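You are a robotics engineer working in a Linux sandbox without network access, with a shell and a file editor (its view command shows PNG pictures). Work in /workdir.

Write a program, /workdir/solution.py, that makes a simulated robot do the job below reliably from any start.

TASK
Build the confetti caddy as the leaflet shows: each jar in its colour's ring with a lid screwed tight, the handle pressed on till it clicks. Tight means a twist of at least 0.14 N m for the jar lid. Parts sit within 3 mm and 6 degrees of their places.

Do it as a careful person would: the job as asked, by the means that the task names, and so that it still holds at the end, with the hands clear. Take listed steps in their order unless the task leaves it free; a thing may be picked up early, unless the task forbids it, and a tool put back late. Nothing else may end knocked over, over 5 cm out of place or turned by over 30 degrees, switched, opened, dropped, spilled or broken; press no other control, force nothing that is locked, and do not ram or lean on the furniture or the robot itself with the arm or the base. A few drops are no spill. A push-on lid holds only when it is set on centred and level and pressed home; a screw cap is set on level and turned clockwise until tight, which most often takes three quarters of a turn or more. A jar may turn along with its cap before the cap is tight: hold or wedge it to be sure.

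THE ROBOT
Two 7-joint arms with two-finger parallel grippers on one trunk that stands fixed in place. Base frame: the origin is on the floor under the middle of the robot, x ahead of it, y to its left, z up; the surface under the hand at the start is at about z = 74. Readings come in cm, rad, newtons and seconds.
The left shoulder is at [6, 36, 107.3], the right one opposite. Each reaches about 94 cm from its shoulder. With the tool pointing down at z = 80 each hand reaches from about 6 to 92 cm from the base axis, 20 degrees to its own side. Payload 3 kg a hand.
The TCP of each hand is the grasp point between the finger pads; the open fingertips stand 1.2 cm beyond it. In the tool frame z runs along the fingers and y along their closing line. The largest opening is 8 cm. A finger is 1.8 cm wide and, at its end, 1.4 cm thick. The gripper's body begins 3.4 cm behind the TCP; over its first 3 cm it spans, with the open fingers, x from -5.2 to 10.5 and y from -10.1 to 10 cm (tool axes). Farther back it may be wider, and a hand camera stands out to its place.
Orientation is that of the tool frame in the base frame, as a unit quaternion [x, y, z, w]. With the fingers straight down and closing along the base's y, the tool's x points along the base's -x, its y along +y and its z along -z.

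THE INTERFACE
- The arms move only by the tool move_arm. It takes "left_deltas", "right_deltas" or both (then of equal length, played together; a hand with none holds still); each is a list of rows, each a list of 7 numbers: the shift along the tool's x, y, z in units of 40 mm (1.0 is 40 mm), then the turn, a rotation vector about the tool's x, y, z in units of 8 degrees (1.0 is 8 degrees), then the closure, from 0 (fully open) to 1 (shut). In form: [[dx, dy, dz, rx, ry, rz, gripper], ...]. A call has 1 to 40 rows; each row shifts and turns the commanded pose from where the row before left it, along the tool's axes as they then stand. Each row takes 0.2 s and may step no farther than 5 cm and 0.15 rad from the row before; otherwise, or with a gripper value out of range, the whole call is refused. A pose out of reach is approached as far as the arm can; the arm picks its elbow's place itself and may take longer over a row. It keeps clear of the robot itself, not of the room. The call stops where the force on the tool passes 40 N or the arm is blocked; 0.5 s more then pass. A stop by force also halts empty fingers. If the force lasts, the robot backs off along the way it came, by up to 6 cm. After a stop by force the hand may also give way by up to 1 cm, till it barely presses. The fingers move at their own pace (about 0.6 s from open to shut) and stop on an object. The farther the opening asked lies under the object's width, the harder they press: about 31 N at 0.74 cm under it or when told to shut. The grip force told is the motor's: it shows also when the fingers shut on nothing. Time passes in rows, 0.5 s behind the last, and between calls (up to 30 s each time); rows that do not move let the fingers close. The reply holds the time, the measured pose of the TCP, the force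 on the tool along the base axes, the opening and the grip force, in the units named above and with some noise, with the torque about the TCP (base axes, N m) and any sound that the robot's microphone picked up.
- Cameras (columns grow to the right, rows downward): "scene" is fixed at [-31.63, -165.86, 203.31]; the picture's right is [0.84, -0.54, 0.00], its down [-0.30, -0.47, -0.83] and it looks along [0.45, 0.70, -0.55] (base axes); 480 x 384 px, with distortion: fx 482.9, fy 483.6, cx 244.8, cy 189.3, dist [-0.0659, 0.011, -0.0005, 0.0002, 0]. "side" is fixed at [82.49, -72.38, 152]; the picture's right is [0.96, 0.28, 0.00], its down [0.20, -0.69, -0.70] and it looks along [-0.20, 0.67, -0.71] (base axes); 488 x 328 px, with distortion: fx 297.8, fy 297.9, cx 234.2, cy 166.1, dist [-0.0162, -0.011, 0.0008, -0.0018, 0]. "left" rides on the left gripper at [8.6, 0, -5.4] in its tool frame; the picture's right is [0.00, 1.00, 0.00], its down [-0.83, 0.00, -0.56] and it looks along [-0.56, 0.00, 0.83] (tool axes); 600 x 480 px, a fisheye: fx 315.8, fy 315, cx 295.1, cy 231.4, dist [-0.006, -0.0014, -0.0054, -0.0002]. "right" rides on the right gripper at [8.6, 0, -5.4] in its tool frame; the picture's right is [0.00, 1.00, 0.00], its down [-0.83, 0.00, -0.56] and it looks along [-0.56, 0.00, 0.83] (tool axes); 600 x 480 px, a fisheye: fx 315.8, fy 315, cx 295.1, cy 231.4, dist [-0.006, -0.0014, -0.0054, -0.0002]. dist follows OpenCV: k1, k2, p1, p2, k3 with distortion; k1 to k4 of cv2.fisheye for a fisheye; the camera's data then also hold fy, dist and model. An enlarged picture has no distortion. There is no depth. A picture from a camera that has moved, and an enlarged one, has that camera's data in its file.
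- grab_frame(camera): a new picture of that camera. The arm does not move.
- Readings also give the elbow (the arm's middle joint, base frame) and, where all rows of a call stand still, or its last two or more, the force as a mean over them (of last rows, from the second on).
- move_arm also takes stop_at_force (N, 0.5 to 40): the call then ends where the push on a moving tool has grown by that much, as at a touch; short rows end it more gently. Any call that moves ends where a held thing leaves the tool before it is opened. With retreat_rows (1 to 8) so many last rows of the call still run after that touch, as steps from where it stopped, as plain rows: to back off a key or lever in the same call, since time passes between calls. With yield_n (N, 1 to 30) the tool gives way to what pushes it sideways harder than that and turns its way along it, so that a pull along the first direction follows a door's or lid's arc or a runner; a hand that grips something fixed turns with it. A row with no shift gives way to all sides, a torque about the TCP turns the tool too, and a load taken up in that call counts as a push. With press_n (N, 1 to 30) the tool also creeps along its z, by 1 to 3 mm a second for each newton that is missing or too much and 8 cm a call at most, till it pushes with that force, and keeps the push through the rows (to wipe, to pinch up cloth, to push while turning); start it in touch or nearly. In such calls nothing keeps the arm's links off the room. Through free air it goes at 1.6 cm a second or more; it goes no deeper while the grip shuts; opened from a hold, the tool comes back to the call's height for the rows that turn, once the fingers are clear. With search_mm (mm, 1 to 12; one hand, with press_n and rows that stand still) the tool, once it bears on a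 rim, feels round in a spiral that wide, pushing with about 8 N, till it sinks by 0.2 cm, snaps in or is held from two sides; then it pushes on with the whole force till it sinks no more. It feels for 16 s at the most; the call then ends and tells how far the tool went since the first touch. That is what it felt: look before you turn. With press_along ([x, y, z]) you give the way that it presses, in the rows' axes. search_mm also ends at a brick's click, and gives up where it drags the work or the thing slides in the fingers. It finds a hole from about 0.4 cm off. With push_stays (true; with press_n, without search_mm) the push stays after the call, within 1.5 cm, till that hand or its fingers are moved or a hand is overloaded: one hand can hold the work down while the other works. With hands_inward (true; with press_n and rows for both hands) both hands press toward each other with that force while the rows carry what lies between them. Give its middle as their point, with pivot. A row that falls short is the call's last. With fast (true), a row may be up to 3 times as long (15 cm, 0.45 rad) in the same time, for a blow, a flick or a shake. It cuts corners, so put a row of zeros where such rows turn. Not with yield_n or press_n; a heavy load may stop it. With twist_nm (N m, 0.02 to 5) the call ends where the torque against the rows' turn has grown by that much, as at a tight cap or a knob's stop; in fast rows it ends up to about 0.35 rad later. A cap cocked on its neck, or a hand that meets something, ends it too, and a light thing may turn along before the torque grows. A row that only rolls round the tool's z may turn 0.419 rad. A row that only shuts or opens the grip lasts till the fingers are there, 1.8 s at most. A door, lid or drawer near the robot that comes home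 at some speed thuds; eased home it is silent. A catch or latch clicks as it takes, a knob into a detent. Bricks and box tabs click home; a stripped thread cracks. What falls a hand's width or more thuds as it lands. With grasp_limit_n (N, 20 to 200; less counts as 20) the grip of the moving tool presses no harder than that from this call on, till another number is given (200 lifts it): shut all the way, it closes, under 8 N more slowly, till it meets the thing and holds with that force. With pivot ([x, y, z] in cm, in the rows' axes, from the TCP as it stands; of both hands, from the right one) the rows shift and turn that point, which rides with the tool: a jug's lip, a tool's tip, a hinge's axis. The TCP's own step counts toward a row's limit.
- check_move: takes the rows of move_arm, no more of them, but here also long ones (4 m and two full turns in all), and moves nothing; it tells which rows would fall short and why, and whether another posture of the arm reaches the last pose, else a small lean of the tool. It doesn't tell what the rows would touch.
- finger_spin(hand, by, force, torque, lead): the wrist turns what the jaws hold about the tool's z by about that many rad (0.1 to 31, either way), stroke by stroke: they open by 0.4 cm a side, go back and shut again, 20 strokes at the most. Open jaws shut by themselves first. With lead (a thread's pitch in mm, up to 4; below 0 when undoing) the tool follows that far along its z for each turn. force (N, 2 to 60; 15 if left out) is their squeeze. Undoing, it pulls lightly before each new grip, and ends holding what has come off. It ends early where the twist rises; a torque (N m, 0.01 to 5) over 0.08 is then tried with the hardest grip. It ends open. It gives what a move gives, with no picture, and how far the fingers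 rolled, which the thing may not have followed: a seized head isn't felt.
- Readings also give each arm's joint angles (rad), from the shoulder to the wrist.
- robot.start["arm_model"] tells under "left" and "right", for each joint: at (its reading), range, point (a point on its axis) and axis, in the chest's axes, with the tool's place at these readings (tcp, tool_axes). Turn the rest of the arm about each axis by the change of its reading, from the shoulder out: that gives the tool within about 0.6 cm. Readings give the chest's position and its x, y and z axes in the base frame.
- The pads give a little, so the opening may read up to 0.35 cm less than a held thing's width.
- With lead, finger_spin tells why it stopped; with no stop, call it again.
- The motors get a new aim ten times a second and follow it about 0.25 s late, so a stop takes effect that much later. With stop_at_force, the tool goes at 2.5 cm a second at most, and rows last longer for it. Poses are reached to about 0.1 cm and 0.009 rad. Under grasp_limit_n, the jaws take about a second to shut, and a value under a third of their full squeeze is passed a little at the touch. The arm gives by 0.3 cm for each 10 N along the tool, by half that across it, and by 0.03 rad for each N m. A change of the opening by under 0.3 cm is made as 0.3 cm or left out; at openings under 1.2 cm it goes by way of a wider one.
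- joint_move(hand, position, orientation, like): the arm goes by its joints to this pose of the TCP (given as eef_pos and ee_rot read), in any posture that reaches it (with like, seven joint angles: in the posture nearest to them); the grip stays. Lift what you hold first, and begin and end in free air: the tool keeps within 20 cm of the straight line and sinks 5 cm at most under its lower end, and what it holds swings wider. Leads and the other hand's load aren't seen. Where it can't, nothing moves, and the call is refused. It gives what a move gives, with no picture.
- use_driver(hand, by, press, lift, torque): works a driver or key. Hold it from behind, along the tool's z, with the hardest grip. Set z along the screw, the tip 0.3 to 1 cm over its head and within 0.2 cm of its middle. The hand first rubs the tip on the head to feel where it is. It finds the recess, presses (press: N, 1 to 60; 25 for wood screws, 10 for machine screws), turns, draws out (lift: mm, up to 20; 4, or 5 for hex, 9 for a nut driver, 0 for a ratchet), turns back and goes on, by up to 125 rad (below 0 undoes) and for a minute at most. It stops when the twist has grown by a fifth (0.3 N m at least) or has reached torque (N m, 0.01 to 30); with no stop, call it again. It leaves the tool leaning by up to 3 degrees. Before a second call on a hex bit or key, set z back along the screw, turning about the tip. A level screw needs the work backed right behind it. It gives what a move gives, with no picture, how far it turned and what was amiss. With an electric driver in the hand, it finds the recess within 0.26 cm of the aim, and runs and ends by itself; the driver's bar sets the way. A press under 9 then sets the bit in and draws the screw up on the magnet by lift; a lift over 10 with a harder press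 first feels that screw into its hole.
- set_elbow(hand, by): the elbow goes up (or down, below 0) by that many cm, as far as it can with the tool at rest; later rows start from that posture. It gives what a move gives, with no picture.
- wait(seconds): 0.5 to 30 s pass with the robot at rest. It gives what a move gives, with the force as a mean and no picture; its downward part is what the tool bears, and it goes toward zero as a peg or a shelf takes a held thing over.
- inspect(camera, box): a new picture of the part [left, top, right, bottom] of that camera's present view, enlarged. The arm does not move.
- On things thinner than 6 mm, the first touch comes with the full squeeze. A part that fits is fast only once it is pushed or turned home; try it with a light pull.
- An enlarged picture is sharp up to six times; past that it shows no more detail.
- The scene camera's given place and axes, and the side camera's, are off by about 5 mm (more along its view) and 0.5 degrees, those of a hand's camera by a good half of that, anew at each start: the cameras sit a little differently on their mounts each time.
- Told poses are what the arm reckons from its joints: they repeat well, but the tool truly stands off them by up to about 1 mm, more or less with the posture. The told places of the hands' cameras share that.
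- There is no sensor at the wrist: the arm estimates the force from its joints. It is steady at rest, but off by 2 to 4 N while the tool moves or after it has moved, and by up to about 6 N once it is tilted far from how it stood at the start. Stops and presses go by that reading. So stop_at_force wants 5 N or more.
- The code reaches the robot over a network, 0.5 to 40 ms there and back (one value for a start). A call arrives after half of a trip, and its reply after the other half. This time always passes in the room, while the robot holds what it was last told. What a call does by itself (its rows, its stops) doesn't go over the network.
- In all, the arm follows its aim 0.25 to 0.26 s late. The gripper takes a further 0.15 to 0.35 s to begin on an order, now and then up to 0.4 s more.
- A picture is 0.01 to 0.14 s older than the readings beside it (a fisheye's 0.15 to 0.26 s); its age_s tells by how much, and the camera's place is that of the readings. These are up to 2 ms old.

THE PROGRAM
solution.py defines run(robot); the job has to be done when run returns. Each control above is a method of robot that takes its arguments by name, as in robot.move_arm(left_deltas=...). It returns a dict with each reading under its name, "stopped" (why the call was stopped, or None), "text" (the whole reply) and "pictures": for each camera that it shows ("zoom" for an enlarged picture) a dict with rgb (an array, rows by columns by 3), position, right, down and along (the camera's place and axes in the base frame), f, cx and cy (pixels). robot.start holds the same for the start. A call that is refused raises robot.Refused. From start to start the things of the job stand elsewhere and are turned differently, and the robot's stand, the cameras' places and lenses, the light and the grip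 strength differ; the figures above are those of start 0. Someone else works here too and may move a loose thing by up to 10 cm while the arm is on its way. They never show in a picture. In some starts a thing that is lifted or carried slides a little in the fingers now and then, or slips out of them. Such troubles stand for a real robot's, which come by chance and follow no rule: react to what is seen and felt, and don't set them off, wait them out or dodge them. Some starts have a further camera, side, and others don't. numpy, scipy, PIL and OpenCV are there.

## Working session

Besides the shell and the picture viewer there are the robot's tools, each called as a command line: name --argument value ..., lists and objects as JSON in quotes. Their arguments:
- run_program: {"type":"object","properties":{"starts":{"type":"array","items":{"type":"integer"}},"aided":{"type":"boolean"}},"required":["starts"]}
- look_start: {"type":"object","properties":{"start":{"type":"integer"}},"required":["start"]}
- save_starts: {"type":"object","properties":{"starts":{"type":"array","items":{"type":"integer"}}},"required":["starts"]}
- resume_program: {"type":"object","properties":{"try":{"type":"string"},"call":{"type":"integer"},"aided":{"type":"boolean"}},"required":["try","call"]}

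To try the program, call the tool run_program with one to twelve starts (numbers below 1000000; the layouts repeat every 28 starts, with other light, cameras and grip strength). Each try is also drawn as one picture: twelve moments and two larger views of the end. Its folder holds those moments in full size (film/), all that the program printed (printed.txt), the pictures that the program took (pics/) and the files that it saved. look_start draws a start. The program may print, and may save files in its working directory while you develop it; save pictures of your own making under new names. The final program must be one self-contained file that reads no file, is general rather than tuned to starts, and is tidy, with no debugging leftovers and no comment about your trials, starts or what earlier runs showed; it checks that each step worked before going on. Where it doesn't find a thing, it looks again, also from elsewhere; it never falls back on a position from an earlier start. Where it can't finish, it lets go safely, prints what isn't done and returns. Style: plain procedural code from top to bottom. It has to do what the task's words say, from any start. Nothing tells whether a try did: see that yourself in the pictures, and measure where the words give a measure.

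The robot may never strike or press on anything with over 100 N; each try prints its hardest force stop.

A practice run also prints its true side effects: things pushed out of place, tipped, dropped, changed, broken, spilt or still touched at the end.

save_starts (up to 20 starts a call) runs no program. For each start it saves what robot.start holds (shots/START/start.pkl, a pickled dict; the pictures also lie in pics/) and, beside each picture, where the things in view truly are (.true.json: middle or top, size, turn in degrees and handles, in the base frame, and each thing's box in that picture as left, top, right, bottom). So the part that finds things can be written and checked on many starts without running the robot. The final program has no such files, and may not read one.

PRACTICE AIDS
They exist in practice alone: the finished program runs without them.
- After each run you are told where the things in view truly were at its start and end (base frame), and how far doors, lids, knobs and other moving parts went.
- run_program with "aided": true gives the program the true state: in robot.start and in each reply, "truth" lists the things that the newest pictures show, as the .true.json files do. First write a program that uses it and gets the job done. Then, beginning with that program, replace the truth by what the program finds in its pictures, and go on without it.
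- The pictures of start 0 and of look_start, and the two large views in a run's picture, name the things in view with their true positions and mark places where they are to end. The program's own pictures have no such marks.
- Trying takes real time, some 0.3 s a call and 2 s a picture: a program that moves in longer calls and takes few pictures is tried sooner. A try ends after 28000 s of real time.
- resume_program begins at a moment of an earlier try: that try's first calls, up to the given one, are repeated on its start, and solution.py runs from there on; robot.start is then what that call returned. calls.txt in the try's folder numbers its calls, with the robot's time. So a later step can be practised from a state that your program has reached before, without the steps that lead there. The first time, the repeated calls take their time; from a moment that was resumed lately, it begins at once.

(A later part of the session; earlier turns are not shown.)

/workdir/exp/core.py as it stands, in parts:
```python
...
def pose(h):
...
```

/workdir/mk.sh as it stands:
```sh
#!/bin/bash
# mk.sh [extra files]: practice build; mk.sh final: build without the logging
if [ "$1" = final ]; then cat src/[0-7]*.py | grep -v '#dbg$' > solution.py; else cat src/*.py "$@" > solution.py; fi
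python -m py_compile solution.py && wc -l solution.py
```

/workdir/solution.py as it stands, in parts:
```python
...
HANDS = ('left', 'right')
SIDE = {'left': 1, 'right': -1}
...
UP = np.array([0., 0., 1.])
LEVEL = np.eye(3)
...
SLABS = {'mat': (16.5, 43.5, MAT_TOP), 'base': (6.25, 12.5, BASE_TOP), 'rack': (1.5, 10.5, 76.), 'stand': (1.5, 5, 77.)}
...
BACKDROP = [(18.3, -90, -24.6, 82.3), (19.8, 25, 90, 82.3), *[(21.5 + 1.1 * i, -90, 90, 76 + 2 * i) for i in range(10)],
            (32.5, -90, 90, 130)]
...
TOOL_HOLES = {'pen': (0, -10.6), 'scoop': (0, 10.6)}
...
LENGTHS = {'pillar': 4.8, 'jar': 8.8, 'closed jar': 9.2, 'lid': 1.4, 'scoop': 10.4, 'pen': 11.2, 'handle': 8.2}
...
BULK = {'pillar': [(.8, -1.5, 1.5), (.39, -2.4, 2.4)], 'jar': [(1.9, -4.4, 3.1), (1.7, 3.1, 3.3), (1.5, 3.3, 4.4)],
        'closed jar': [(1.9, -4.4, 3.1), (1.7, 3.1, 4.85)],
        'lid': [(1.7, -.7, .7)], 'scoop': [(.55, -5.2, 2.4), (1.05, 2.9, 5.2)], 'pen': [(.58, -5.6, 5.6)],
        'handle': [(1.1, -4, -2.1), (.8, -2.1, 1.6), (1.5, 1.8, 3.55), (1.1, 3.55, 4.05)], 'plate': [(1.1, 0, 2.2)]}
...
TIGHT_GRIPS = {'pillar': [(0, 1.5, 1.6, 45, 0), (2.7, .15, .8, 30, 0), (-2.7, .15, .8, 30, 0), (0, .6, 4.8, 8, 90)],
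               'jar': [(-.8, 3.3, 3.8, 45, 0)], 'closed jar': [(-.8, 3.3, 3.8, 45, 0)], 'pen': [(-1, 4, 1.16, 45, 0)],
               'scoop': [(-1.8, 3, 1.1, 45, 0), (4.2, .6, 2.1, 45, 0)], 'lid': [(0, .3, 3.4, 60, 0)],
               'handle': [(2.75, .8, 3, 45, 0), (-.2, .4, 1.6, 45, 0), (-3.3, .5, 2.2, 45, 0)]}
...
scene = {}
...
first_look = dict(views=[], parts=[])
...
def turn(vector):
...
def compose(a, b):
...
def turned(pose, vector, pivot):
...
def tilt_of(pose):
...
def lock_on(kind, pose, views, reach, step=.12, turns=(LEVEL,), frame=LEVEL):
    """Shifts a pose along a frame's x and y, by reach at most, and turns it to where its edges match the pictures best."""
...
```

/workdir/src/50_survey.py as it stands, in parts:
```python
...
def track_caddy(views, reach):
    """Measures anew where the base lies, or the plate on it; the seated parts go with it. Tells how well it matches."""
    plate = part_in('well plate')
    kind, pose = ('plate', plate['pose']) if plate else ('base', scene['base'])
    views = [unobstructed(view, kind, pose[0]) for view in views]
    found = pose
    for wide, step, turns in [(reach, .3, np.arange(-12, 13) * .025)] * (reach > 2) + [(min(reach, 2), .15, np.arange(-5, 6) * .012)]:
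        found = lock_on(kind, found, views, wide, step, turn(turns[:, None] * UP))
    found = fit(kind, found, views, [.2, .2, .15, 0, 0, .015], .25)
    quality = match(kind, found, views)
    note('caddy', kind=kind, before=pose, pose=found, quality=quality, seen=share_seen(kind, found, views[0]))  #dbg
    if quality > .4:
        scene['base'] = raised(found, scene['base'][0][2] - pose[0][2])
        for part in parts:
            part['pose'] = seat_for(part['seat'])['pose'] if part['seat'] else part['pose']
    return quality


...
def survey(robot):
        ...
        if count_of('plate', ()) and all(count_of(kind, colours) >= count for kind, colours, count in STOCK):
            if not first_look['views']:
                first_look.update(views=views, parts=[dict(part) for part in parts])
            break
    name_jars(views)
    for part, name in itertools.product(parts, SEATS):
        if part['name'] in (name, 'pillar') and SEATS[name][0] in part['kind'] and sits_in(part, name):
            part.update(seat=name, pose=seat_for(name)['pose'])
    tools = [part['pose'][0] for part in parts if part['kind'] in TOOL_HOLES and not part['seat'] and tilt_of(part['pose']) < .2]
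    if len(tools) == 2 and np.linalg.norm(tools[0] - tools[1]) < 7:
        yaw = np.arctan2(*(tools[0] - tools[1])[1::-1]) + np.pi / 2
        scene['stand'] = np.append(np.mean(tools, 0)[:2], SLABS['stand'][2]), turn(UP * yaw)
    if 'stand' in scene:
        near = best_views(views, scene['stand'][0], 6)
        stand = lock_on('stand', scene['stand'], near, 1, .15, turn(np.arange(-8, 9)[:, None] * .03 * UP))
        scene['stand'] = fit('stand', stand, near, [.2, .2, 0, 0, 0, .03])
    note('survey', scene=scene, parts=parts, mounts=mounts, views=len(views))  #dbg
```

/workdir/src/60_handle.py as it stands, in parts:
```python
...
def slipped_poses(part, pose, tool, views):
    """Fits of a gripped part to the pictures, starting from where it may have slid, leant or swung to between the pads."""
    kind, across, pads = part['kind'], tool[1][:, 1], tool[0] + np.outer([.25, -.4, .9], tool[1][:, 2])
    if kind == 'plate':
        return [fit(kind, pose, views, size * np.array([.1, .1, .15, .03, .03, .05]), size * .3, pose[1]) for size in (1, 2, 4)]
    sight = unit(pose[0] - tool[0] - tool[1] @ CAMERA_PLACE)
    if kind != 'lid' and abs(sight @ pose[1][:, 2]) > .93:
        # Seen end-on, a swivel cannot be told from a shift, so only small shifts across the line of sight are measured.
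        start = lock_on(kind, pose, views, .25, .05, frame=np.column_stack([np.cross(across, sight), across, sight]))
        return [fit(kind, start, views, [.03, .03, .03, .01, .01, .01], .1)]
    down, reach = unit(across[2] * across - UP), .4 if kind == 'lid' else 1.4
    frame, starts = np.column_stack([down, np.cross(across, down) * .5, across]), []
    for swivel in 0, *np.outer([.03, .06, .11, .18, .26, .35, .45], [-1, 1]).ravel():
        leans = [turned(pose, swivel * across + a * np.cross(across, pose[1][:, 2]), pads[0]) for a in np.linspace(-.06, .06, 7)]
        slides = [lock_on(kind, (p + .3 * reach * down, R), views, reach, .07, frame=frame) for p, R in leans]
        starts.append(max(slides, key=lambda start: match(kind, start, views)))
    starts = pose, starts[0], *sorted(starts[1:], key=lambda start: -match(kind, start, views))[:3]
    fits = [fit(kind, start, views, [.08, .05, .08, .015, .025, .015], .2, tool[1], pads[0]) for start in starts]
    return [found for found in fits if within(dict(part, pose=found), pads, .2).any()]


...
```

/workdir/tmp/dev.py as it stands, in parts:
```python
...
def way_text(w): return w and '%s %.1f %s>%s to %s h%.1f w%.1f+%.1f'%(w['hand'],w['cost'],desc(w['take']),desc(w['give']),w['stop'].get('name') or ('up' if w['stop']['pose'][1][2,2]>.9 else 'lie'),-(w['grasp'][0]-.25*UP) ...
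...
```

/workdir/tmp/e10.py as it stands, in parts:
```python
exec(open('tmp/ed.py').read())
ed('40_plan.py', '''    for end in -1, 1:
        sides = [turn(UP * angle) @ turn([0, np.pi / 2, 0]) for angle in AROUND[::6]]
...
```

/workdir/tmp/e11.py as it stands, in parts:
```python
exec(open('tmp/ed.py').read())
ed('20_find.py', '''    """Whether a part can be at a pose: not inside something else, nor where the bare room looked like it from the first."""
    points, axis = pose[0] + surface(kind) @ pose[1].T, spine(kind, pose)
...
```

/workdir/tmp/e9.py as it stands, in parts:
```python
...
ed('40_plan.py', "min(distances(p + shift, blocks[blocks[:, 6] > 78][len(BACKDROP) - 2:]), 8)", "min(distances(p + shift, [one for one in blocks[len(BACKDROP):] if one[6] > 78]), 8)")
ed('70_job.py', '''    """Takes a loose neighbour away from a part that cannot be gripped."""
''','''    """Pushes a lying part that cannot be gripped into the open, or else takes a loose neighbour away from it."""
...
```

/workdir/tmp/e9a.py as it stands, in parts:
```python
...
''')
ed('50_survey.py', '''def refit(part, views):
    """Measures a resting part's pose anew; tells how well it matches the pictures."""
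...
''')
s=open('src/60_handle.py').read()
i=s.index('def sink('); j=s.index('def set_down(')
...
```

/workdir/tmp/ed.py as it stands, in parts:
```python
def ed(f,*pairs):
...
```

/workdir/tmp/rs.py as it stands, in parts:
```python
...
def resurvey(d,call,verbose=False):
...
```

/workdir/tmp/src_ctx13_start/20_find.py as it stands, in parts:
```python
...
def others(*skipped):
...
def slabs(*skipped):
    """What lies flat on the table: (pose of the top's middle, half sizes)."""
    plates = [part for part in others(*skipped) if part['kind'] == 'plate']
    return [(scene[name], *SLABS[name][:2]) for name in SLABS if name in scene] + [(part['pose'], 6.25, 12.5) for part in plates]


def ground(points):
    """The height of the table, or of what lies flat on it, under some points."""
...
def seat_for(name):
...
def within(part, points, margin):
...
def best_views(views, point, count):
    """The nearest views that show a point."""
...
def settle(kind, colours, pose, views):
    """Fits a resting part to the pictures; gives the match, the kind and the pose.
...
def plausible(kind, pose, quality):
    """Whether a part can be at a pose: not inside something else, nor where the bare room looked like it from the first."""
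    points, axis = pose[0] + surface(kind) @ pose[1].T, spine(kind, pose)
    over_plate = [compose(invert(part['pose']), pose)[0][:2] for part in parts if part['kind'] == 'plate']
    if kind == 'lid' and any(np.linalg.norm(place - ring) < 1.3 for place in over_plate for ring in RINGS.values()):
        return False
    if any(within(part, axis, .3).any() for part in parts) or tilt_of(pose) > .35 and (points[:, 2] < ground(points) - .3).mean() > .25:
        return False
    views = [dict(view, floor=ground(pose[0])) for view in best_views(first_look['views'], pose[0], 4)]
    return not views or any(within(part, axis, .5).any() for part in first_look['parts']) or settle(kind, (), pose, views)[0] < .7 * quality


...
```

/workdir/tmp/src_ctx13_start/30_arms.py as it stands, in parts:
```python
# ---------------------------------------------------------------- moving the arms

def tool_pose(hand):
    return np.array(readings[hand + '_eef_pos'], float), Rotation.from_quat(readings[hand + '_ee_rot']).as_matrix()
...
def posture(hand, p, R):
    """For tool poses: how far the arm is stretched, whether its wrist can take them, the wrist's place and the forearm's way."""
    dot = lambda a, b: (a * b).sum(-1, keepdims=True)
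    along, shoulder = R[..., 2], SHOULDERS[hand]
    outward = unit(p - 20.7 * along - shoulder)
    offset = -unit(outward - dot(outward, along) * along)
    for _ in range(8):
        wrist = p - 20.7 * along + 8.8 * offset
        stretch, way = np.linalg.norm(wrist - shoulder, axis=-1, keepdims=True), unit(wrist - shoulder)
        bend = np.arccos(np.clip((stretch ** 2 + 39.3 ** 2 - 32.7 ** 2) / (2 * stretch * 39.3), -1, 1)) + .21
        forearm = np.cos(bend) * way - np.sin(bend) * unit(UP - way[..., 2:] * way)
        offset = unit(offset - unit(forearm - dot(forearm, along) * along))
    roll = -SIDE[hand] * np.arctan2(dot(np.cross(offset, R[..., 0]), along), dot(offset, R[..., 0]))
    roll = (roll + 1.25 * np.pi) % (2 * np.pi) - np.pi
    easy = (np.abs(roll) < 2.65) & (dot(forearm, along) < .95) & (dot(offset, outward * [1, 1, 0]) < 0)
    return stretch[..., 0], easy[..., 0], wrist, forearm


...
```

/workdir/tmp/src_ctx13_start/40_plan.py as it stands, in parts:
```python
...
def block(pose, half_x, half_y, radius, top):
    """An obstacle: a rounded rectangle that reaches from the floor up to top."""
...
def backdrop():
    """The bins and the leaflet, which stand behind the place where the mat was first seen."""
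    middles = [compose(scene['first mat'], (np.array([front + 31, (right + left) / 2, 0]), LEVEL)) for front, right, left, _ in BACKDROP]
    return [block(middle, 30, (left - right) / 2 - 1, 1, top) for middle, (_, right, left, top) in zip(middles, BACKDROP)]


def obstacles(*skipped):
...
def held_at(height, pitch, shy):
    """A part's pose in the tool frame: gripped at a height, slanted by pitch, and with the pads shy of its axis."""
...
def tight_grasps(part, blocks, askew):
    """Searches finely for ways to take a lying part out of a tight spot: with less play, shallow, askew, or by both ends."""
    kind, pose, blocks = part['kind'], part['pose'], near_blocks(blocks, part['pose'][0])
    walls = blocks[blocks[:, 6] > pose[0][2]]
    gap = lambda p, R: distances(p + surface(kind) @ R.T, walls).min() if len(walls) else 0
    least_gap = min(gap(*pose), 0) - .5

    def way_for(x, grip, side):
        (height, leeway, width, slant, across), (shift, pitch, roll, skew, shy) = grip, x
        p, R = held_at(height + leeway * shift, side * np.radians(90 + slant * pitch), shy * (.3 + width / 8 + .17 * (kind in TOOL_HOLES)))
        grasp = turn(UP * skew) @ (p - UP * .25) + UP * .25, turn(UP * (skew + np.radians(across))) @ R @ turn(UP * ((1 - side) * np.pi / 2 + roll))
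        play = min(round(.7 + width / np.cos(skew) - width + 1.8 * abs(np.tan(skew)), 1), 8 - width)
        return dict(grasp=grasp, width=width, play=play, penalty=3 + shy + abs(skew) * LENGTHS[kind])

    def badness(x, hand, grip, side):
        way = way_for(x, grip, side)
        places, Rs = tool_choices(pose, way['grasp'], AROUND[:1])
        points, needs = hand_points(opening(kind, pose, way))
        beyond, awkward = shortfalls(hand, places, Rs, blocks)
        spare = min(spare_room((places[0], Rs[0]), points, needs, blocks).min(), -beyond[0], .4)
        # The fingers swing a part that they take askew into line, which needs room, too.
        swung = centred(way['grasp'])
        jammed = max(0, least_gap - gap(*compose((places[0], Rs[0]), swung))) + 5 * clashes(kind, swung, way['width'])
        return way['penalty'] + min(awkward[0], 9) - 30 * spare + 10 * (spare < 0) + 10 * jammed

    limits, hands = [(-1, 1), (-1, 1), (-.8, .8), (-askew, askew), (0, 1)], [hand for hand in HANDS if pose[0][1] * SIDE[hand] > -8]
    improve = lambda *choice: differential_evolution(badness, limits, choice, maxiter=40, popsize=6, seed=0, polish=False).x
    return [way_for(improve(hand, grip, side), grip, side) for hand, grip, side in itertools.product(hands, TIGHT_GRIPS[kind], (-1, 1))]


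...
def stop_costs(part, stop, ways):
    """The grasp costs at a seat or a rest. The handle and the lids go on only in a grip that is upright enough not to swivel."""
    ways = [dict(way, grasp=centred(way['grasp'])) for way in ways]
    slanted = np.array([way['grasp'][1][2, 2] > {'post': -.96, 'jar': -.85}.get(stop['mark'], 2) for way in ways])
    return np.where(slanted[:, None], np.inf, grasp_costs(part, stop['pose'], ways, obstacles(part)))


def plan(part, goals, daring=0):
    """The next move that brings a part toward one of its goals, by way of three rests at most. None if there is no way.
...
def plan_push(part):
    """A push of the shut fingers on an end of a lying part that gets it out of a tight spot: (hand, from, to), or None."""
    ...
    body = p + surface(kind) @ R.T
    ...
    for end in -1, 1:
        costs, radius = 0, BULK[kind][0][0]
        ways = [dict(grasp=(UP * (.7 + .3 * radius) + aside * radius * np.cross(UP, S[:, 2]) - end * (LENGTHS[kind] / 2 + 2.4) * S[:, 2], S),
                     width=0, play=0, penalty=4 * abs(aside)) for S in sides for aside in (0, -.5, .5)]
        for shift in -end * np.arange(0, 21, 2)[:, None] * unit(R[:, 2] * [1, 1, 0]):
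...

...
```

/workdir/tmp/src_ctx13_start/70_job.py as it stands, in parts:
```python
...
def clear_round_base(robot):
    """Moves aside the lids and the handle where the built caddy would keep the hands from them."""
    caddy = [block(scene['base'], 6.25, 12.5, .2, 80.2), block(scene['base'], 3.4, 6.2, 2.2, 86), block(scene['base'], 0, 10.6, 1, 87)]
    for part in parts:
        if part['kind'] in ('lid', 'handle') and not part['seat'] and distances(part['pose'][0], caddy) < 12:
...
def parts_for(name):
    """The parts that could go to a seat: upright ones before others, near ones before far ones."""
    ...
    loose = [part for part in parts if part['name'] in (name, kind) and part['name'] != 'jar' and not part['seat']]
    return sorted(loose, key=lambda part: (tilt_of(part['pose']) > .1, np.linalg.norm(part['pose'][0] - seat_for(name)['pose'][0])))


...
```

```bash
cd /workdir && export OMP_NUM_THREADS=1 && cat > tmp/e1.py <<'E'
exec(open('tmp/ed.py').read())
ed('20_find.py',
"""    plates = [part for part in others(*skipped) if part['kind'] == 'plate']
    return [(scene[name], *SLABS[name][:2]) for name in SLABS if name in scene] + [(part['pose'], 6.25, 12.5) for part in plates]
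""","""    plates = [(part['pose'], *SLABS['base'][:2]) for part in others(*skipped) if part['kind'] == 'plate']
    return [(scene[name], *SLABS[name][:2]) for name in SLABS if name in scene] + plates
""",
"""    if any(within(part, axis, .3).any() for part in parts) or tilt_of(pose) > .35 and (points[:, 2] < ground(points) - .3).mean() > .25:
        return False
""","""    sunk = tilt_of(pose) > .35 and (points[:, 2] < ground(points) - .3).mean() > .25
    if sunk or any(within(part, axis, .3).any() for part in parts):
        return False
""",
"""    return not views or any(within(part, axis, .5).any() for part in first_look['parts']) or settle(kind, (), pose, views)[0] < .7 * quality
""","""    taken = any(within(part, axis, .5).any() for part in first_look['parts'])
    return not views or taken or settle(kind, (), pose, views)[0] < .7 * quality
""")
ed('30_arms.py',"For tool poses: how far the arm is stretched, whether its wrist can take them, the wrist's place and the forearm's way.","For tool poses: the arm's stretch, whether its wrist can take them, the wrist's place and the forearm's direction.",
"# ---------------------------------------------------------------- moving the arms","\n\n# ---------------------------------------------------------------- moving the arms")
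ed('40_plan.py',
"""    middles = [compose(scene['first mat'], (np.array([front + 31, (right + left) / 2, 0]), LEVEL)) for front, right, left, _ in BACKDROP]
    return [block(middle, 30, (left - right) / 2 - 1, 1, top) for middle, (_, right, left, top) in zip(middles, BACKDROP)]
""","""    on_mat = lambda x, y: compose(scene['first mat'], (np.array([x, y, 0]), LEVEL))
    return [block(on_mat(front + 31, (right + left) / 2), 30, (left - right) / 2 - 1, 1, top)
            for front, right, left, top in BACKDROP]
""",
"""        p, R = held_at(height + leeway * shift, side * np.radians(90 + slant * pitch), shy * (.3 + width / 8 + .17 * (kind in TOOL_HOLES)))
        grasp = turn(UP * skew) @ (p - UP * .25) + UP * .25, turn(UP * (skew + np.radians(across))) @ R @ turn(UP * ((1 - side) * np.pi / 2 + roll))
""","""        shyest = .3 + width / 8 + .17 * (kind in TOOL_HOLES)
        p, R = held_at(height + leeway * shift, side * np.radians(90 + slant * pitch), shy * shyest)
        R = turn(UP * (skew + np.radians(across))) @ R @ turn(UP * ((1 - side) * np.pi / 2 + roll))
        grasp = turn(UP * skew) @ (p - UP * .25) + UP * .25, R
""",
"""    limits, hands = [(-1, 1), (-1, 1), (-.8, .8), (-askew, askew), (0, 1)], [hand for hand in HANDS if pose[0][1] * SIDE[hand] > -8]
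""","""    limits = [(-1, 1), (-1, 1), (-.8, .8), (-askew, askew), (0, 1)]
    choices = itertools.product([hand for hand in HANDS if pose[0][1] * SIDE[hand] > -8], TIGHT_GRIPS[kind], (-1, 1))
""",
"for hand, grip, side in itertools.product(hands, TIGHT_GRIPS[kind], (-1, 1))]","for hand, grip, side in choices]",
"The grasp costs at a seat or a rest. The handle and the lids go on only in a grip that is upright enough not to swivel.","The grasp costs at a seat or a rest. The handle and the lids go on only in a grip upright enough not to swivel.",
"""        costs, radius = 0, BULK[kind][0][0]
        ways = [dict(grasp=(UP * (.7 + .3 * radius) + aside * radius * np.cross(UP, S[:, 2]) - end * (LENGTHS[kind] / 2 + 2.4) * S[:, 2], S),
""","""        costs, radius, beyond = 0, BULK[kind][0][0], end * (LENGTHS[kind] / 2 + 2.4)
        ways = [dict(grasp=(UP * (.7 + .3 * radius) + aside * radius * np.cross(UP, S[:, 2]) - beyond * S[:, 2], S),
""")
ed('50_survey.py',
"""    found = pose
    for wide, step, turns in [(reach, .3, np.arange(-12, 13) * .025)] * (reach > 2) + [(min(reach, 2), .15, np.arange(-5, 6) * .012)]:
        found = lock_on(kind, found, views, wide, step, turn(turns[:, None] * UP))
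""","""    found = lock_on(kind, pose, views, reach, .3, turn(np.arange(-12, 13)[:, None] * .025 * UP)) if reach > 2 else pose
    found = lock_on(kind, found, views, min(reach, 2), .15, turn(np.arange(-5, 6)[:, None] * .012 * UP))
""",
"""    tools = [part['pose'][0] for part in parts if part['kind'] in TOOL_HOLES and not part['seat'] and tilt_of(part['pose']) < .2]
""","""    tools = [part['pose'][0] for part in parts
             if part['kind'] in TOOL_HOLES and not part['seat'] and tilt_of(part['pose']) < .2]
""")
ed('60_handle.py',
"""        leans = [turned(pose, swivel * across + a * np.cross(across, pose[1][:, 2]), pads[0]) for a in np.linspace(-.06, .06, 7)]
""","""        leans = [turned(pose, swivel * across + lean * np.cross(across, pose[1][:, 2]), pads[0])
                 for lean in np.linspace(-.06, .06, 7)]
""")
ed('70_job.py',
"""    caddy = [block(scene['base'], 6.25, 12.5, .2, 80.2), block(scene['base'], 3.4, 6.2, 2.2, 86), block(scene['base'], 0, 10.6, 1, 87)]
""","""    caddy = [block(scene['base'], *sizes) for sizes in ((6.25, 12.5, .2, 80.2), (3.4, 6.2, 2.2, 86), (0, 10.6, 1, 87))]
""",
"""    return sorted(loose, key=lambda part: (tilt_of(part['pose']) > .1, np.linalg.norm(part['pose'][0] - seat_for(name)['pose'][0])))
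""","""    place = seat_for(name)['pose'][0]
    return sorted(loose, key=lambda part: (tilt_of(part['pose']) > .1, np.linalg.norm(part['pose'][0] - place)))
""")
import glob,re
for i,f in enumerate(sorted(glob.glob('src/[0-7]*.py'))):
    s=open(f).read().strip('\n')+'\n'
    open(f,'w').write(('\n\n' if i else '')+s)
E
python tmp/e1.py; ./mk.sh final; python - <<'E'
import re
s=open('/workdir/solution.py').read()
print(re.findall(r'\n\n\n\n+.*',s), re.findall(r'[^\n]\n\n?# -----.*',s), max(map(len,s.splitlines())), re.findall(r'[^\n]\n\ndef .*',s))
E
cat > tmp/t1.py <<'E'
import sys; sys.argv=sys.argv[:1]
exec(open('tmp/rs.py').read())
n,v=resurvey('038_start68',47)
print(track_caddy(best_views(v,scene['base'][0],4),11),track_caddy(best_views(v,scene['base'][0],4),.8))
for p in parts:
    if p['kind']=='pillar' and tilt_of(p['pose'])>1:
        t=time.time(); w=plan(p,[seat_for('pillar 1')]); print(p['name'],way_text(w),time.time()-t); print(plan_push(p) is not None, len(tight_grasps(p,obstacles(p),.4)))
print(len(parts_for('pillar 2')))
E
timeout 500 python tmp/t1.py; python tmp/notes.py 038_start68 0 200 way
```

```text
1831 solution.py
[] [] 128 ['y\n\ndef unit(v):', 's\n\ndef make_view(picture, hand, width):', 's\n\ndef others(*skipped):', 's\n\ndef tool_pose(hand):', 's\n\ndef block(pose, half_x, half_y, radius, top):', 's\n\ndef held_at(height, pitch, shy):', 'd\n\ndef sweep(robot, middle, rows, sides, height):', 'g\n\ndef aim(part, pose, near):', 's\n\ndef screw_in_place(robot, hand, jar, arc, angle):', 'b\n\ndef move_aside(robot, part, suits):']
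038_start68 47 views 12 74s gone [] new [] missing []
0.9029304815184584 0.9030154174323465
pillar right 24.5 15/9>14/0 to lie h0.4 w1.6+1.2 52.54090452194214
False 16
4
47 58s way pillar right cost 0.4 7/89>7/-14 to pillar 1 arc 4 h1.1
67 124s way pillar left cost 0.8 15/150>14/15 to pillar 2 arc 10 h1.1
125 222s way pillar left cost 0.1 0/-59>0/0 to pillar 2 arc 10 h1.1
147 285s way pillar left cost 0.6 7/-120>7/-89 to pillar 3 arc 3 h1.1
168 318s way pillar right cost 21.3 15/9>14/0 to None arc 1 h0.5
188 381s way pillar right cost 8.0 22/0>67/135 to pillar 4 arc 1 h0.5
```

```bash
cd /workdir && ./mk.sh && rm -rf tmp/src_039 && cp -r src tmp/src_039
```

```text
1899 solution.py
```

run_program --starts '[57,61,63,64,66,70,76,80]'

```text
start 57: the program ran to its end; ended at 2187 s after 970 calls; force stops 0; side effects: none; picture: runs/039_start57/film.png
truly, at the start (base frame, cm): wooden pillar middle [60.9, 33.8, 77.5], turned -90.0 degrees; wooden pillar middle [60.9, 28.6, 77.5], turned -90.0 degrees; wooden pillar middle [60.9, 23.4, 77.5], turned -90.0 degrees; wooden pillar middle [59.9, 8.2, 77.2], turned -56.0 degrees; well plate middle [74.4, 25.0, 77.4], turned -90.0 degrees; white confetti jar middle [77.6, -33.7, 79.2], turned 0.0 degrees; gold confetti jar middle [52.9, -24.3, 79.2], turned -6.0 degrees; silver confetti jar middle [75.5, -25.9, 79.2], turned -168.0 degrees; pink confetti jar middle [69.8, -30.8, 79.2], turned -94.0 degrees; blue confetti jar middle [87.7, -21.8, 77.2], turned 119.0 degrees; green confetti jar middle [68.1, -36.1, 79.2], turned -9.0 degrees; confetti scoop middle [53.6, 27.5, 80.0], turned -90.0 degrees; picker pen middle [53.6, 33.5, 80.4], turned -90.0 degrees; jar lid middle [47.9,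 -36.7, 75.2], turned 48.0 degrees; jar lid middle [53.6, -33.7, 75.5], turned 90.0 degrees; jar lid middle [53.6, -41.9, 75.5], turned 90.0 degrees
truly, at the end (base frame, cm): wooden pillar middle [64.4, 6.3, 78.1], turned 44.0 degrees; wooden pillar middle [64.5, -15.1, 78.1], turned 124.0 degrees; wooden pillar middle [73.4, 5.4, 78.1], turned -11.0 degrees; wooden pillar middle [73.5, -14.2, 78.1], turned -82.0 degrees; well plate middle [69.0, -4.3, 81.0], turned -89.0 degrees; white confetti jar middle [65.6, 1.8, 81.0], turned -9.0 degrees; gold confetti jar middle [65.5, -4.3, 81.0], turned 9.0 degrees; silver confetti jar middle [65.7, -10.7, 81.0], turned -158.0 degrees; pink confetti jar middle [72.4, 1.9, 81.0], turned 25.0 degrees; blue confetti jar middle [72.4, -4.3, 81.0], turned -70.0 degrees; green confetti jar middle [72.3, -10.5, 81.0], turned -10.0 degrees; confetti scoop middle [69.0, 6.2, 80.8], turned 150.0 degrees; picker pen middle [69.0, -15.0, 81.2], turned -163.0 degrees; jar lid middle [65.7, -10.7, 85.2], turned -136.0 degrees; jar lid middle [72.3, -10.5, 85.2], turned -59.0 degrees; jar lid middle [65.5, -4.3, 85.2], turned 2.0 degrees
Looking again: the blue jar is not where it was
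Looking again: the fingers missed the blue jar
Looking again: the lid did not go home
The caddy is built.
sim 2187 real 3534 calls 970

start 61: the program ran to its end; ended at 1591 s after 768 calls; force stops 0; side effects: none; picture: runs/039_start61/film.png
truly, at the start (base frame, cm): wooden pillar middle [67.8, 33.4, 77.2], turned 65.0 degrees; wooden pillar middle [70.9, 38.6, 77.5], turned -90.0 degrees; wooden pillar middle [75.3, 32.2, 77.2], turned 20.0 degrees; wooden pillar middle [61.8, -0.6, 77.2], turned 16.0 degrees; well plate middle [84.4, 35.0, 77.4], turned -90.0 degrees; white confetti jar middle [88.9, -21.9, 79.2], turned -43.0 degrees; gold confetti jar middle [83.6, -15.4, 79.2], turned -171.0 degrees; silver confetti jar middle [87.5, -33.2, 79.2], turned -26.0 degrees; pink confetti jar middle [77.1, -35.3, 79.2], turned 90.0 degrees; blue confetti jar middle [88.9, -8.5, 79.2], turned 156.0 degrees; green confetti jar middle [79.4, -25.7, 79.2], turned 57.0 degrees; confetti scoop middle [63.6, 37.5, 80.0], turned -90.0 degrees; picker pen middle [63.6, 43.5, 80.4], turned -90.0 degrees; jar lid middle [66.0, -8.7, 75.5], turned -28.0 degrees; jar lid middle [63.6, -23.7, 75.5], turned 90.0 degrees; jar lid middle [63.6, -31.9, 75.5], turned 90.0 degrees
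truly, at the end (base frame, cm): wooden pillar middle [74.3, -5.2, 78.1], turned -115.0 degrees; wooden pillar middle [74.5, 16.2, 78.1], turned 75.0 degrees; wooden pillar middle [83.5, 15.2, 78.1], turned 5.0 degrees; wooden pillar middle [83.3, -4.4, 78.1], turned 16.0 degrees; well plate middle [78.9, 5.4, 81.0], turned -90.0 degrees; white confetti jar middle [75.6, 11.6, 81.0], turned 58.0 degrees; gold confetti jar middle [75.4, 5.5, 81.0], turned -116.0 degrees; silver confetti jar middle [75.3, -0.8, 81.0], turned 49.0 degrees; pink confetti jar middle [82.3, 11.5, 81.0], turned 124.0 degrees; blue confetti jar middle [82.3, 5.3, 81.0], turned -135.0 degrees; green confetti jar middle [82.3, -0.8, 81.0], turned 140.0 degrees; confetti scoop middle [79.0, 16.0, 80.8], turned -30.0 degrees; picker pen middle [78.8, -5.2, 81.2], turned -61.0 degrees; jar lid middle [82.3, 11.5, 85.2], turned 80.0 degrees; jar lid middle [75.6, 11.6, 85.2], turned -168.0 degrees; jar lid middle [75.3, -0.8, 85.2], turned -27.0 degrees
The caddy is built.
sim 1591 real 2462 calls 768

start 63: the program ran to its end; ended at 1990 s after 986 calls; force stops 0; side effects: none; picture: runs/039_start63/film.png
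truly, at the start (base frame, cm): wooden pillar middle [60.9, 43.8, 77.5], turned -90.0 degrees; wooden pillar middle [60.9, 38.6, 77.5], turned -90.0 degrees; wooden pillar middle [60.9, 33.4, 77.5], turned -90.0 degrees; wooden pillar middle [81.0, 19.1, 77.2], turned 134.0 degrees; well plate middle [74.4, 35.0, 77.4], turned -90.0 degrees; white confetti jar middle [61.3, -11.9, 79.2], turned 105.0 degrees; gold confetti jar middle [73.5, -13.1, 79.2], turned -119.0 degrees; silver confetti jar middle [77.1, -32.8, 79.2], turned 180.0 degrees; pink confetti jar middle [70.4, -34.9, 79.2], turned 136.0 degrees; blue confetti jar middle [81.3, -10.7, 79.2], turned -39.0 degrees; green confetti jar middle [66.4, -25.0, 79.2], turned 101.0 degrees; confetti scoop middle [53.6, 37.5, 80.0], turned -90.0 degrees; picker pen middle [53.6, 43.5, 80.4], turned -90.0 degrees; jar lid middle [47.2, -13.3, 74.7], turned -87.0 degrees; jar lid middle [54.5, -26.7, 75.5], turned -153.0 degrees; jar lid middle [53.6, -31.9, 75.5], turned 90.0 degrees
truly, at the end (base frame, cm): wooden pillar middle [64.5, 16.1, 78.1], turned 52.0 degrees; wooden pillar middle [64.6, -5.3, 78.1], turned -13.0 degrees; wooden pillar middle [73.5, 15.3, 78.1], turned -29.0 degrees; wooden pillar middle [73.6, -4.3, 78.1], turned 122.0 degrees; well plate middle [69.0, 5.4, 81.0], turned -90.0 degrees; white confetti jar middle [65.7, 11.6, 81.0], turned 77.0 degrees; gold confetti jar middle [65.6, 5.5, 81.0], turned -51.0 degrees; silver confetti jar middle [65.6, -0.8, 81.0], turned 46.0 degrees; pink confetti jar middle [72.5, 11.7, 81.0], turned -95.0 degrees; blue confetti jar middle [72.4, 5.5, 81.0], turned 166.0 degrees; green confetti jar middle [72.5, -0.7, 81.0], turned 131.0 degrees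; confetti scoop middle [69.1, 16.0, 80.8], turned 114.0 degrees; picker pen middle [69.0, -5.1, 81.2], turned -180.0 degrees; jar lid middle [72.4, 5.5, 85.2], turned 170.0 degrees; jar lid middle [72.5, -0.7, 85.2], turned 10.0 degrees; jar lid middle [65.6, 5.5, 85.2], turned -18.0 degrees
Looking again: the left arm did not get to its aim: stopped in row 13 (left hand): the held thing left the tool; the commanded pose is now the
Looking again: the lid did not come along
Looking again: the lid is not where it was
Looking again: the fingers missed the lid
Looking again: no part for the silver lid is in sight and in reach
Looking again: the left arm did not get to its aim: stopped in row 15 (left hand): the held thing left the tool; the commanded pose is now the
The caddy is built.
sim 1990 real 3303 calls 986

start 64: the program ran to its end; ended at 1614 s after 775 calls; force stops 0; side effects: none; picture: runs/039_start64/film.png
truly, at the start (base frame, cm): wooden pillar middle [65.9, 33.8, 77.5], turned -90.0 degrees; wooden pillar middle [65.9, 28.6, 77.5], turned -90.0 degrees; wooden pillar middle [68.5, 23.8, 77.2], turned -108.0 degrees; wooden pillar middle [69.2, 10.2, 77.2], turned 86.0 degrees; well plate middle [79.4, 25.0, 77.4], turned -90.0 degrees; white confetti jar middle [57.9, -19.6, 79.2], turned -156.0 degrees; gold confetti jar middle [56.6, -27.8, 79.2], turned -74.0 degrees; silver confetti jar middle [55.0, -45.2, 79.2], turned -160.0 degrees; pink confetti jar middle [78.3, -44.0, 79.2], turned -165.0 degrees; blue confetti jar middle [82.6, -28.1, 79.2], turned 68.0 degrees; green confetti jar middle [72.4, -34.5, 79.2], turned 83.0 degrees; confetti scoop middle [58.6, 27.5, 80.0], turned -90.0 degrees; picker pen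 middle [58.6, 33.5, 80.4], turned -90.0 degrees; jar lid middle [79.9, -22.3, 75.5], turned 167.0 degrees; jar lid middle [59.3, -37.5, 75.5], turned 132.0 degrees; jar lid middle [65.7, -36.6, 75.5], turned -161.0 degrees
truly, at the end (base frame, cm): wooden pillar middle [69.4, 6.2, 78.1], turned 46.0 degrees; wooden pillar middle [69.5, -15.2, 78.1], turned 106.0 degrees; wooden pillar middle [78.4, 5.3, 78.1], turned -92.0 degrees; wooden pillar middle [78.5, -14.3, 78.1], turned -21.0 degrees; well plate middle [73.9, -4.5, 81.0], turned -90.0 degrees; white confetti jar middle [70.5, 1.8, 81.0], turned 170.0 degrees; gold confetti jar middle [70.6, -4.5, 81.0], turned -105.0 degrees; silver confetti jar middle [70.6, -10.8, 81.0], turned 134.0 degrees; pink confetti jar middle [77.4, 1.7, 81.0], turned -125.0 degrees; blue confetti jar middle [77.3, -4.5, 81.0], turned 136.0 degrees; green confetti jar middle [77.4, -10.7, 81.0], turned 3.0 degrees; confetti scoop middle [73.9, 6.2, 80.8], turned 150.0 degrees; picker pen middle [73.9, -15.1, 81.2], turned -41.0 degrees; jar lid middle [77.4, 1.7, 85.2], turned 176.0 degrees; jar lid middle [70.6, -4.5, 85.2], turned -4.0 degrees; jar lid middle [70.5, 1.8, 85.2], turned 25.0 degrees
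Looking again: the right arm did not get to its aim: stopped in row 21 (right hand): the held thing left the tool; the commanded pose is now th
Looking again: the left arm did not get to its aim: stopped in row 13 (left hand): the held thing left the tool; the commanded pose is now the
The caddy is built.
sim 1614 real 2413 calls 775

start 66: the program ran to its end; ended at 1713 s after 747 calls; force stops 0; side effects: none; picture: runs/039_start66/film.png
truly, at the start (base frame, cm): wooden pillar middle [50.9, 38.8, 77.5], turned -90.0 degrees; wooden pillar middle [54.7, 27.5, 77.2], turned -113.0 degrees; wooden pillar middle [48.2, 27.0, 77.2], turned -132.0 degrees; wooden pillar middle [41.1, 45.7, 76.4], turned -79.0 degrees; well plate middle [64.4, 30.0, 77.4], turned -90.0 degrees; white confetti jar middle [66.1, -23.2, 79.2], turned 86.0 degrees; gold confetti jar middle [46.8, -17.8, 79.2], turned -48.0 degrees; silver confetti jar middle [67.6, -36.9, 79.2], turned 0.0 degrees; pink confetti jar middle [55.1, -30.7, 79.2], turned -14.0 degrees; blue confetti jar middle [76.2, -21.4, 76.5], turned -89.0 degrees; green confetti jar middle [66.1, -31.3, 79.2], turned 88.0 degrees; confetti scoop middle [43.6, 32.5, 80.0], turned -90.0 degrees; picker pen middle [43.6, 38.5, 80.4], turned -90.0 degrees; jar lid middle [38.2, -22.0, 75.3], turned -5.0 degrees; jar lid middle [53.7, -38.9, 75.5], turned 108.0 degrees; jar lid middle [43.6, -36.9, 75.5], turned 90.0 degrees
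truly, at the end (base frame, cm): wooden pillar middle [54.5, -10.1, 78.1], turned 31.0 degrees; wooden pillar middle [63.4, -9.2, 78.1], turned -113.0 degrees; wooden pillar middle [63.4, 10.4, 78.1], turned -132.0 degrees; wooden pillar middle [54.4, 11.3, 78.1], turned -139.0 degrees; well plate middle [58.9, 0.6, 81.0], turned -90.0 degrees; white confetti jar middle [55.6, 6.8, 81.0], turned 65.0 degrees; gold confetti jar middle [55.5, 0.6, 81.0], turned 23.0 degrees; silver confetti jar middle [55.5, -5.5, 81.0], turned -175.0 degrees; pink confetti jar middle [62.4, 6.7, 81.0], turned 123.0 degrees; blue confetti jar middle [62.3, 0.5, 81.0], turned 93.0 degrees; green confetti jar middle [62.3, -5.7, 81.0], turned 141.0 degrees; confetti scoop middle [59.0, 11.2, 80.8], turned 150.0 degrees; picker pen middle [58.9, -10.0, 81.2], turned -180.0 degrees; jar lid middle [55.5, -5.5, 85.2], turned -123.0 degrees; jar lid middle [55.5, 0.6, 85.2], turned -2.0 degrees; jar lid middle [55.6, 6.8, 85.2], turned -66.0 degrees
Looking again: the blue jar did not stay where it was put
The caddy is built.
sim 1713 real 2582 calls 747

start 70: the program ran to its end; ended at 1499 s after 681 calls; force stops 0; side effects: none; picture: runs/039_start70/film.png
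truly, at the start (base frame, cm): wooden pillar middle [55.9, 33.8, 77.5], turned -90.0 degrees; wooden pillar middle [55.9, 28.6, 77.5], turned -90.0 degrees; wooden pillar middle [59.6, 25.5, 77.2], turned 68.0 degrees; wooden pillar middle [74.2, 1.2, 77.2], turned 91.0 degrees; well plate middle [69.4, 25.0, 77.4], turned -90.0 degrees; white confetti jar middle [72.6, -33.7, 79.2], turned 0.0 degrees; gold confetti jar middle [64.5, -22.9, 79.2], turned 71.0 degrees; silver confetti jar middle [72.6, -41.9, 79.2], turned 0.0 degrees; pink confetti jar middle [64.4, -41.9, 79.2], turned 0.0 degrees; blue confetti jar middle [72.6, -25.5, 79.2], turned 0.0 degrees; green confetti jar middle [62.1, -35.5, 79.2], turned -34.0 degrees; confetti scoop middle [48.6, 27.5, 80.0], turned -90.0 degrees; picker pen middle [48.6, 33.5, 80.4], turned -90.0 degrees; jar lid middle [45.7, -24.4, 75.5], turned 56.0 degrees; jar lid middle [50.8, -31.7, 75.5], turned -34.0 degrees; jar lid middle [48.6, -44.7, 75.5], turned 126.0 degrees
truly, at the end (base frame, cm): wooden pillar middle [59.3, 6.1, 78.1], turned 46.0 degrees; wooden pillar middle [59.3, -15.2, 78.1], turned 120.0 degrees; wooden pillar middle [68.3, 5.2, 78.1], turned 116.0 degrees; wooden pillar middle [68.3, -14.4, 78.1], turned 151.0 degrees; well plate middle [63.8, -4.5, 81.0], turned -90.0 degrees; white confetti jar middle [60.3, 1.6, 81.0], turned -147.0 degrees; gold confetti jar middle [60.4, -4.6, 81.0], turned -127.0 degrees; silver confetti jar middle [60.3, -10.7, 81.0], turned -149.0 degrees; pink confetti jar middle [67.2, 1.6, 81.0], turned -101.0 degrees; blue confetti jar middle [67.2, -4.6, 81.0], turned 89.0 degrees; green confetti jar middle [67.1, -10.8, 81.0], turned -167.0 degrees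; confetti scoop middle [63.8, 6.0, 80.8], turned 150.0 degrees; picker pen middle [63.8, -15.1, 81.2], turned -180.0 degrees; jar lid middle [67.2, -4.6, 85.2], turned -118.0 degrees; jar lid middle [60.3, 1.6, 85.2], turned 10.0 degrees; jar lid middle [60.3, -10.7, 85.2], turned -128.0 degrees
The caddy is built.
sim 1499 real 2249 calls 681

start 76: the program ran to its end; ended at 1645 s after 793 calls; force stops 0; side effects: none; picture: runs/039_start76/film.png
truly, at the start (base frame, cm): wooden pillar middle [70.9, 48.8, 77.5], turned -90.0 degrees; wooden pillar middle [70.9, 43.6, 77.5], turned -90.0 degrees; wooden pillar middle [75.8, 36.9, 77.2], turned 168.0 degrees; wooden pillar middle [57.8, 46.7, 76.4], turned -62.0 degrees; well plate middle [84.4, 40.0, 77.4], turned -90.0 degrees; white confetti jar middle [89.6, -12.9, 79.2], turned 80.0 degrees; gold confetti jar middle [90.3, -4.2, 79.2], turned 68.0 degrees; silver confetti jar middle [90.4, -24.7, 79.2], turned 0.0 degrees; pink confetti jar middle [81.6, -31.5, 79.2], turned 28.0 degrees; blue confetti jar middle [70.9, -7.4, 79.2], turned -155.0 degrees; green confetti jar middle [80.8, -21.4, 79.2], turned 140.0 degrees; confetti scoop middle [63.6, 42.5, 80.0], turned -90.0 degrees; picker pen middle [63.6, 48.5, 80.4], turned -90.0 degrees; jar lid middle [78.5, -8.1, 75.5], turned 131.0 degrees; jar lid middle [63.6, -18.7, 75.5], turned 90.0 degrees; jar lid middle [66.0, -30.6, 75.5], turned -15.0 degrees
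truly, at the end (base frame, cm): wooden pillar middle [74.4, -0.2, 78.1], turned -48.0 degrees; wooden pillar middle [83.4, 20.3, 78.1], turned 78.0 degrees; wooden pillar middle [83.4, 0.6, 78.1], turned 92.0 degrees; wooden pillar middle [74.4, 21.2, 78.1], turned -59.0 degrees; well plate middle [78.9, 10.5, 81.0], turned -90.0 degrees; white confetti jar middle [75.6, 16.7, 81.0], turned -169.0 degrees; gold confetti jar middle [75.5, 10.4, 81.0], turned 108.0 degrees; silver confetti jar middle [75.5, 4.3, 81.0], turned 116.0 degrees; pink confetti jar middle [82.4, 16.6, 81.0], turned 124.0 degrees; blue confetti jar middle [82.3, 10.5, 81.0], turned 130.0 degrees; green confetti jar middle [82.3, 4.2, 81.0], turned 85.0 degrees; confetti scoop middle [78.9, 21.1, 80.8], turned 149.0 degrees; picker pen middle [78.9, -0.1, 81.2], turned -72.0 degrees; jar lid middle [82.4, 16.6, 85.2], turned -1.0 degrees; jar lid middle [82.3, 4.2, 85.2], turned 34.0 degrees; jar lid middle [75.5, 10.4, 85.2], turned 144.0 degrees
The caddy is built.
sim 1645 real 2487 calls 793

start 80: the program ran to its end; ended at 1642 s after 715 calls; force stops 0; side effects: none; picture: runs/039_start80/film.png
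truly, at the start (base frame, cm): wooden pillar middle [55.9, 43.8, 77.5], turned -90.0 degrees; wooden pillar middle [59.1, 34.2, 77.2], turned -150.0 degrees; wooden pillar middle [51.1, 33.2, 75.6], turned -95.0 degrees; wooden pillar middle [52.6, 27.6, 77.2], turned -162.0 degrees; well plate middle [69.4, 35.0, 77.4], turned -90.0 degrees; white confetti jar middle [72.6, -23.7, 79.2], turned 0.0 degrees; gold confetti jar middle [68.1, -15.5, 79.2], turned 1.0 degrees; silver confetti jar middle [72.6, -31.9, 79.2], turned 0.0 degrees; pink confetti jar middle [67.0, -31.5, 79.2], turned -177.0 degrees; blue confetti jar middle [81.2, -15.1, 76.3], turned 89.0 degrees; green confetti jar middle [65.9, -25.5, 79.2], turned 107.0 degrees; confetti scoop middle [48.6, 37.5, 80.0], turned -90.0 degrees; picker pen middle [48.6, 43.5, 80.4], turned -90.0 degrees; jar lid middle [41.8, -25.9, 74.7], turned -59.0 degrees; jar lid middle [50.2, -24.6, 75.5], turned -59.0 degrees; jar lid middle [49.2, -34.6, 75.5], turned -1.0 degrees
truly, at the end (base frame, cm): wooden pillar middle [59.5, -5.2, 78.1], turned 48.0 degrees; wooden pillar middle [68.4, 15.3, 78.1], turned -167.0 degrees; wooden pillar middle [59.4, 16.2, 78.1], turned 116.0 degrees; wooden pillar middle [68.5, -4.2, 78.1], turned 50.0 degrees; well plate middle [63.9, 5.5, 81.0], turned -90.0 degrees; white confetti jar middle [60.6, 11.7, 81.0], turned 126.0 degrees; gold confetti jar middle [60.6, 5.6, 81.0], turned -75.0 degrees; silver confetti jar middle [60.6, -0.8, 81.0], turned -26.0 degrees; pink confetti jar middle [67.4, 11.8, 81.0], turned 5.0 degrees; blue confetti jar middle [67.4, 5.5, 81.0], turned -114.0 degrees; green confetti jar middle [67.4, -0.7, 81.0], turned -81.0 degrees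; confetti scoop middle [63.9, 16.1, 80.8], turned 150.0 degrees; picker pen middle [63.9, -5.0, 81.2], turned -180.0 degrees; jar lid middle [60.6, 11.7, 85.2], turned 143.0 degrees; jar lid middle [67.4, -0.7, 85.2], turned -172.0 degrees; jar lid middle [60.6, -0.8, 85.2], turned -117.0 degrees
The caddy is built.
sim 1642 real 2536 calls 715
```

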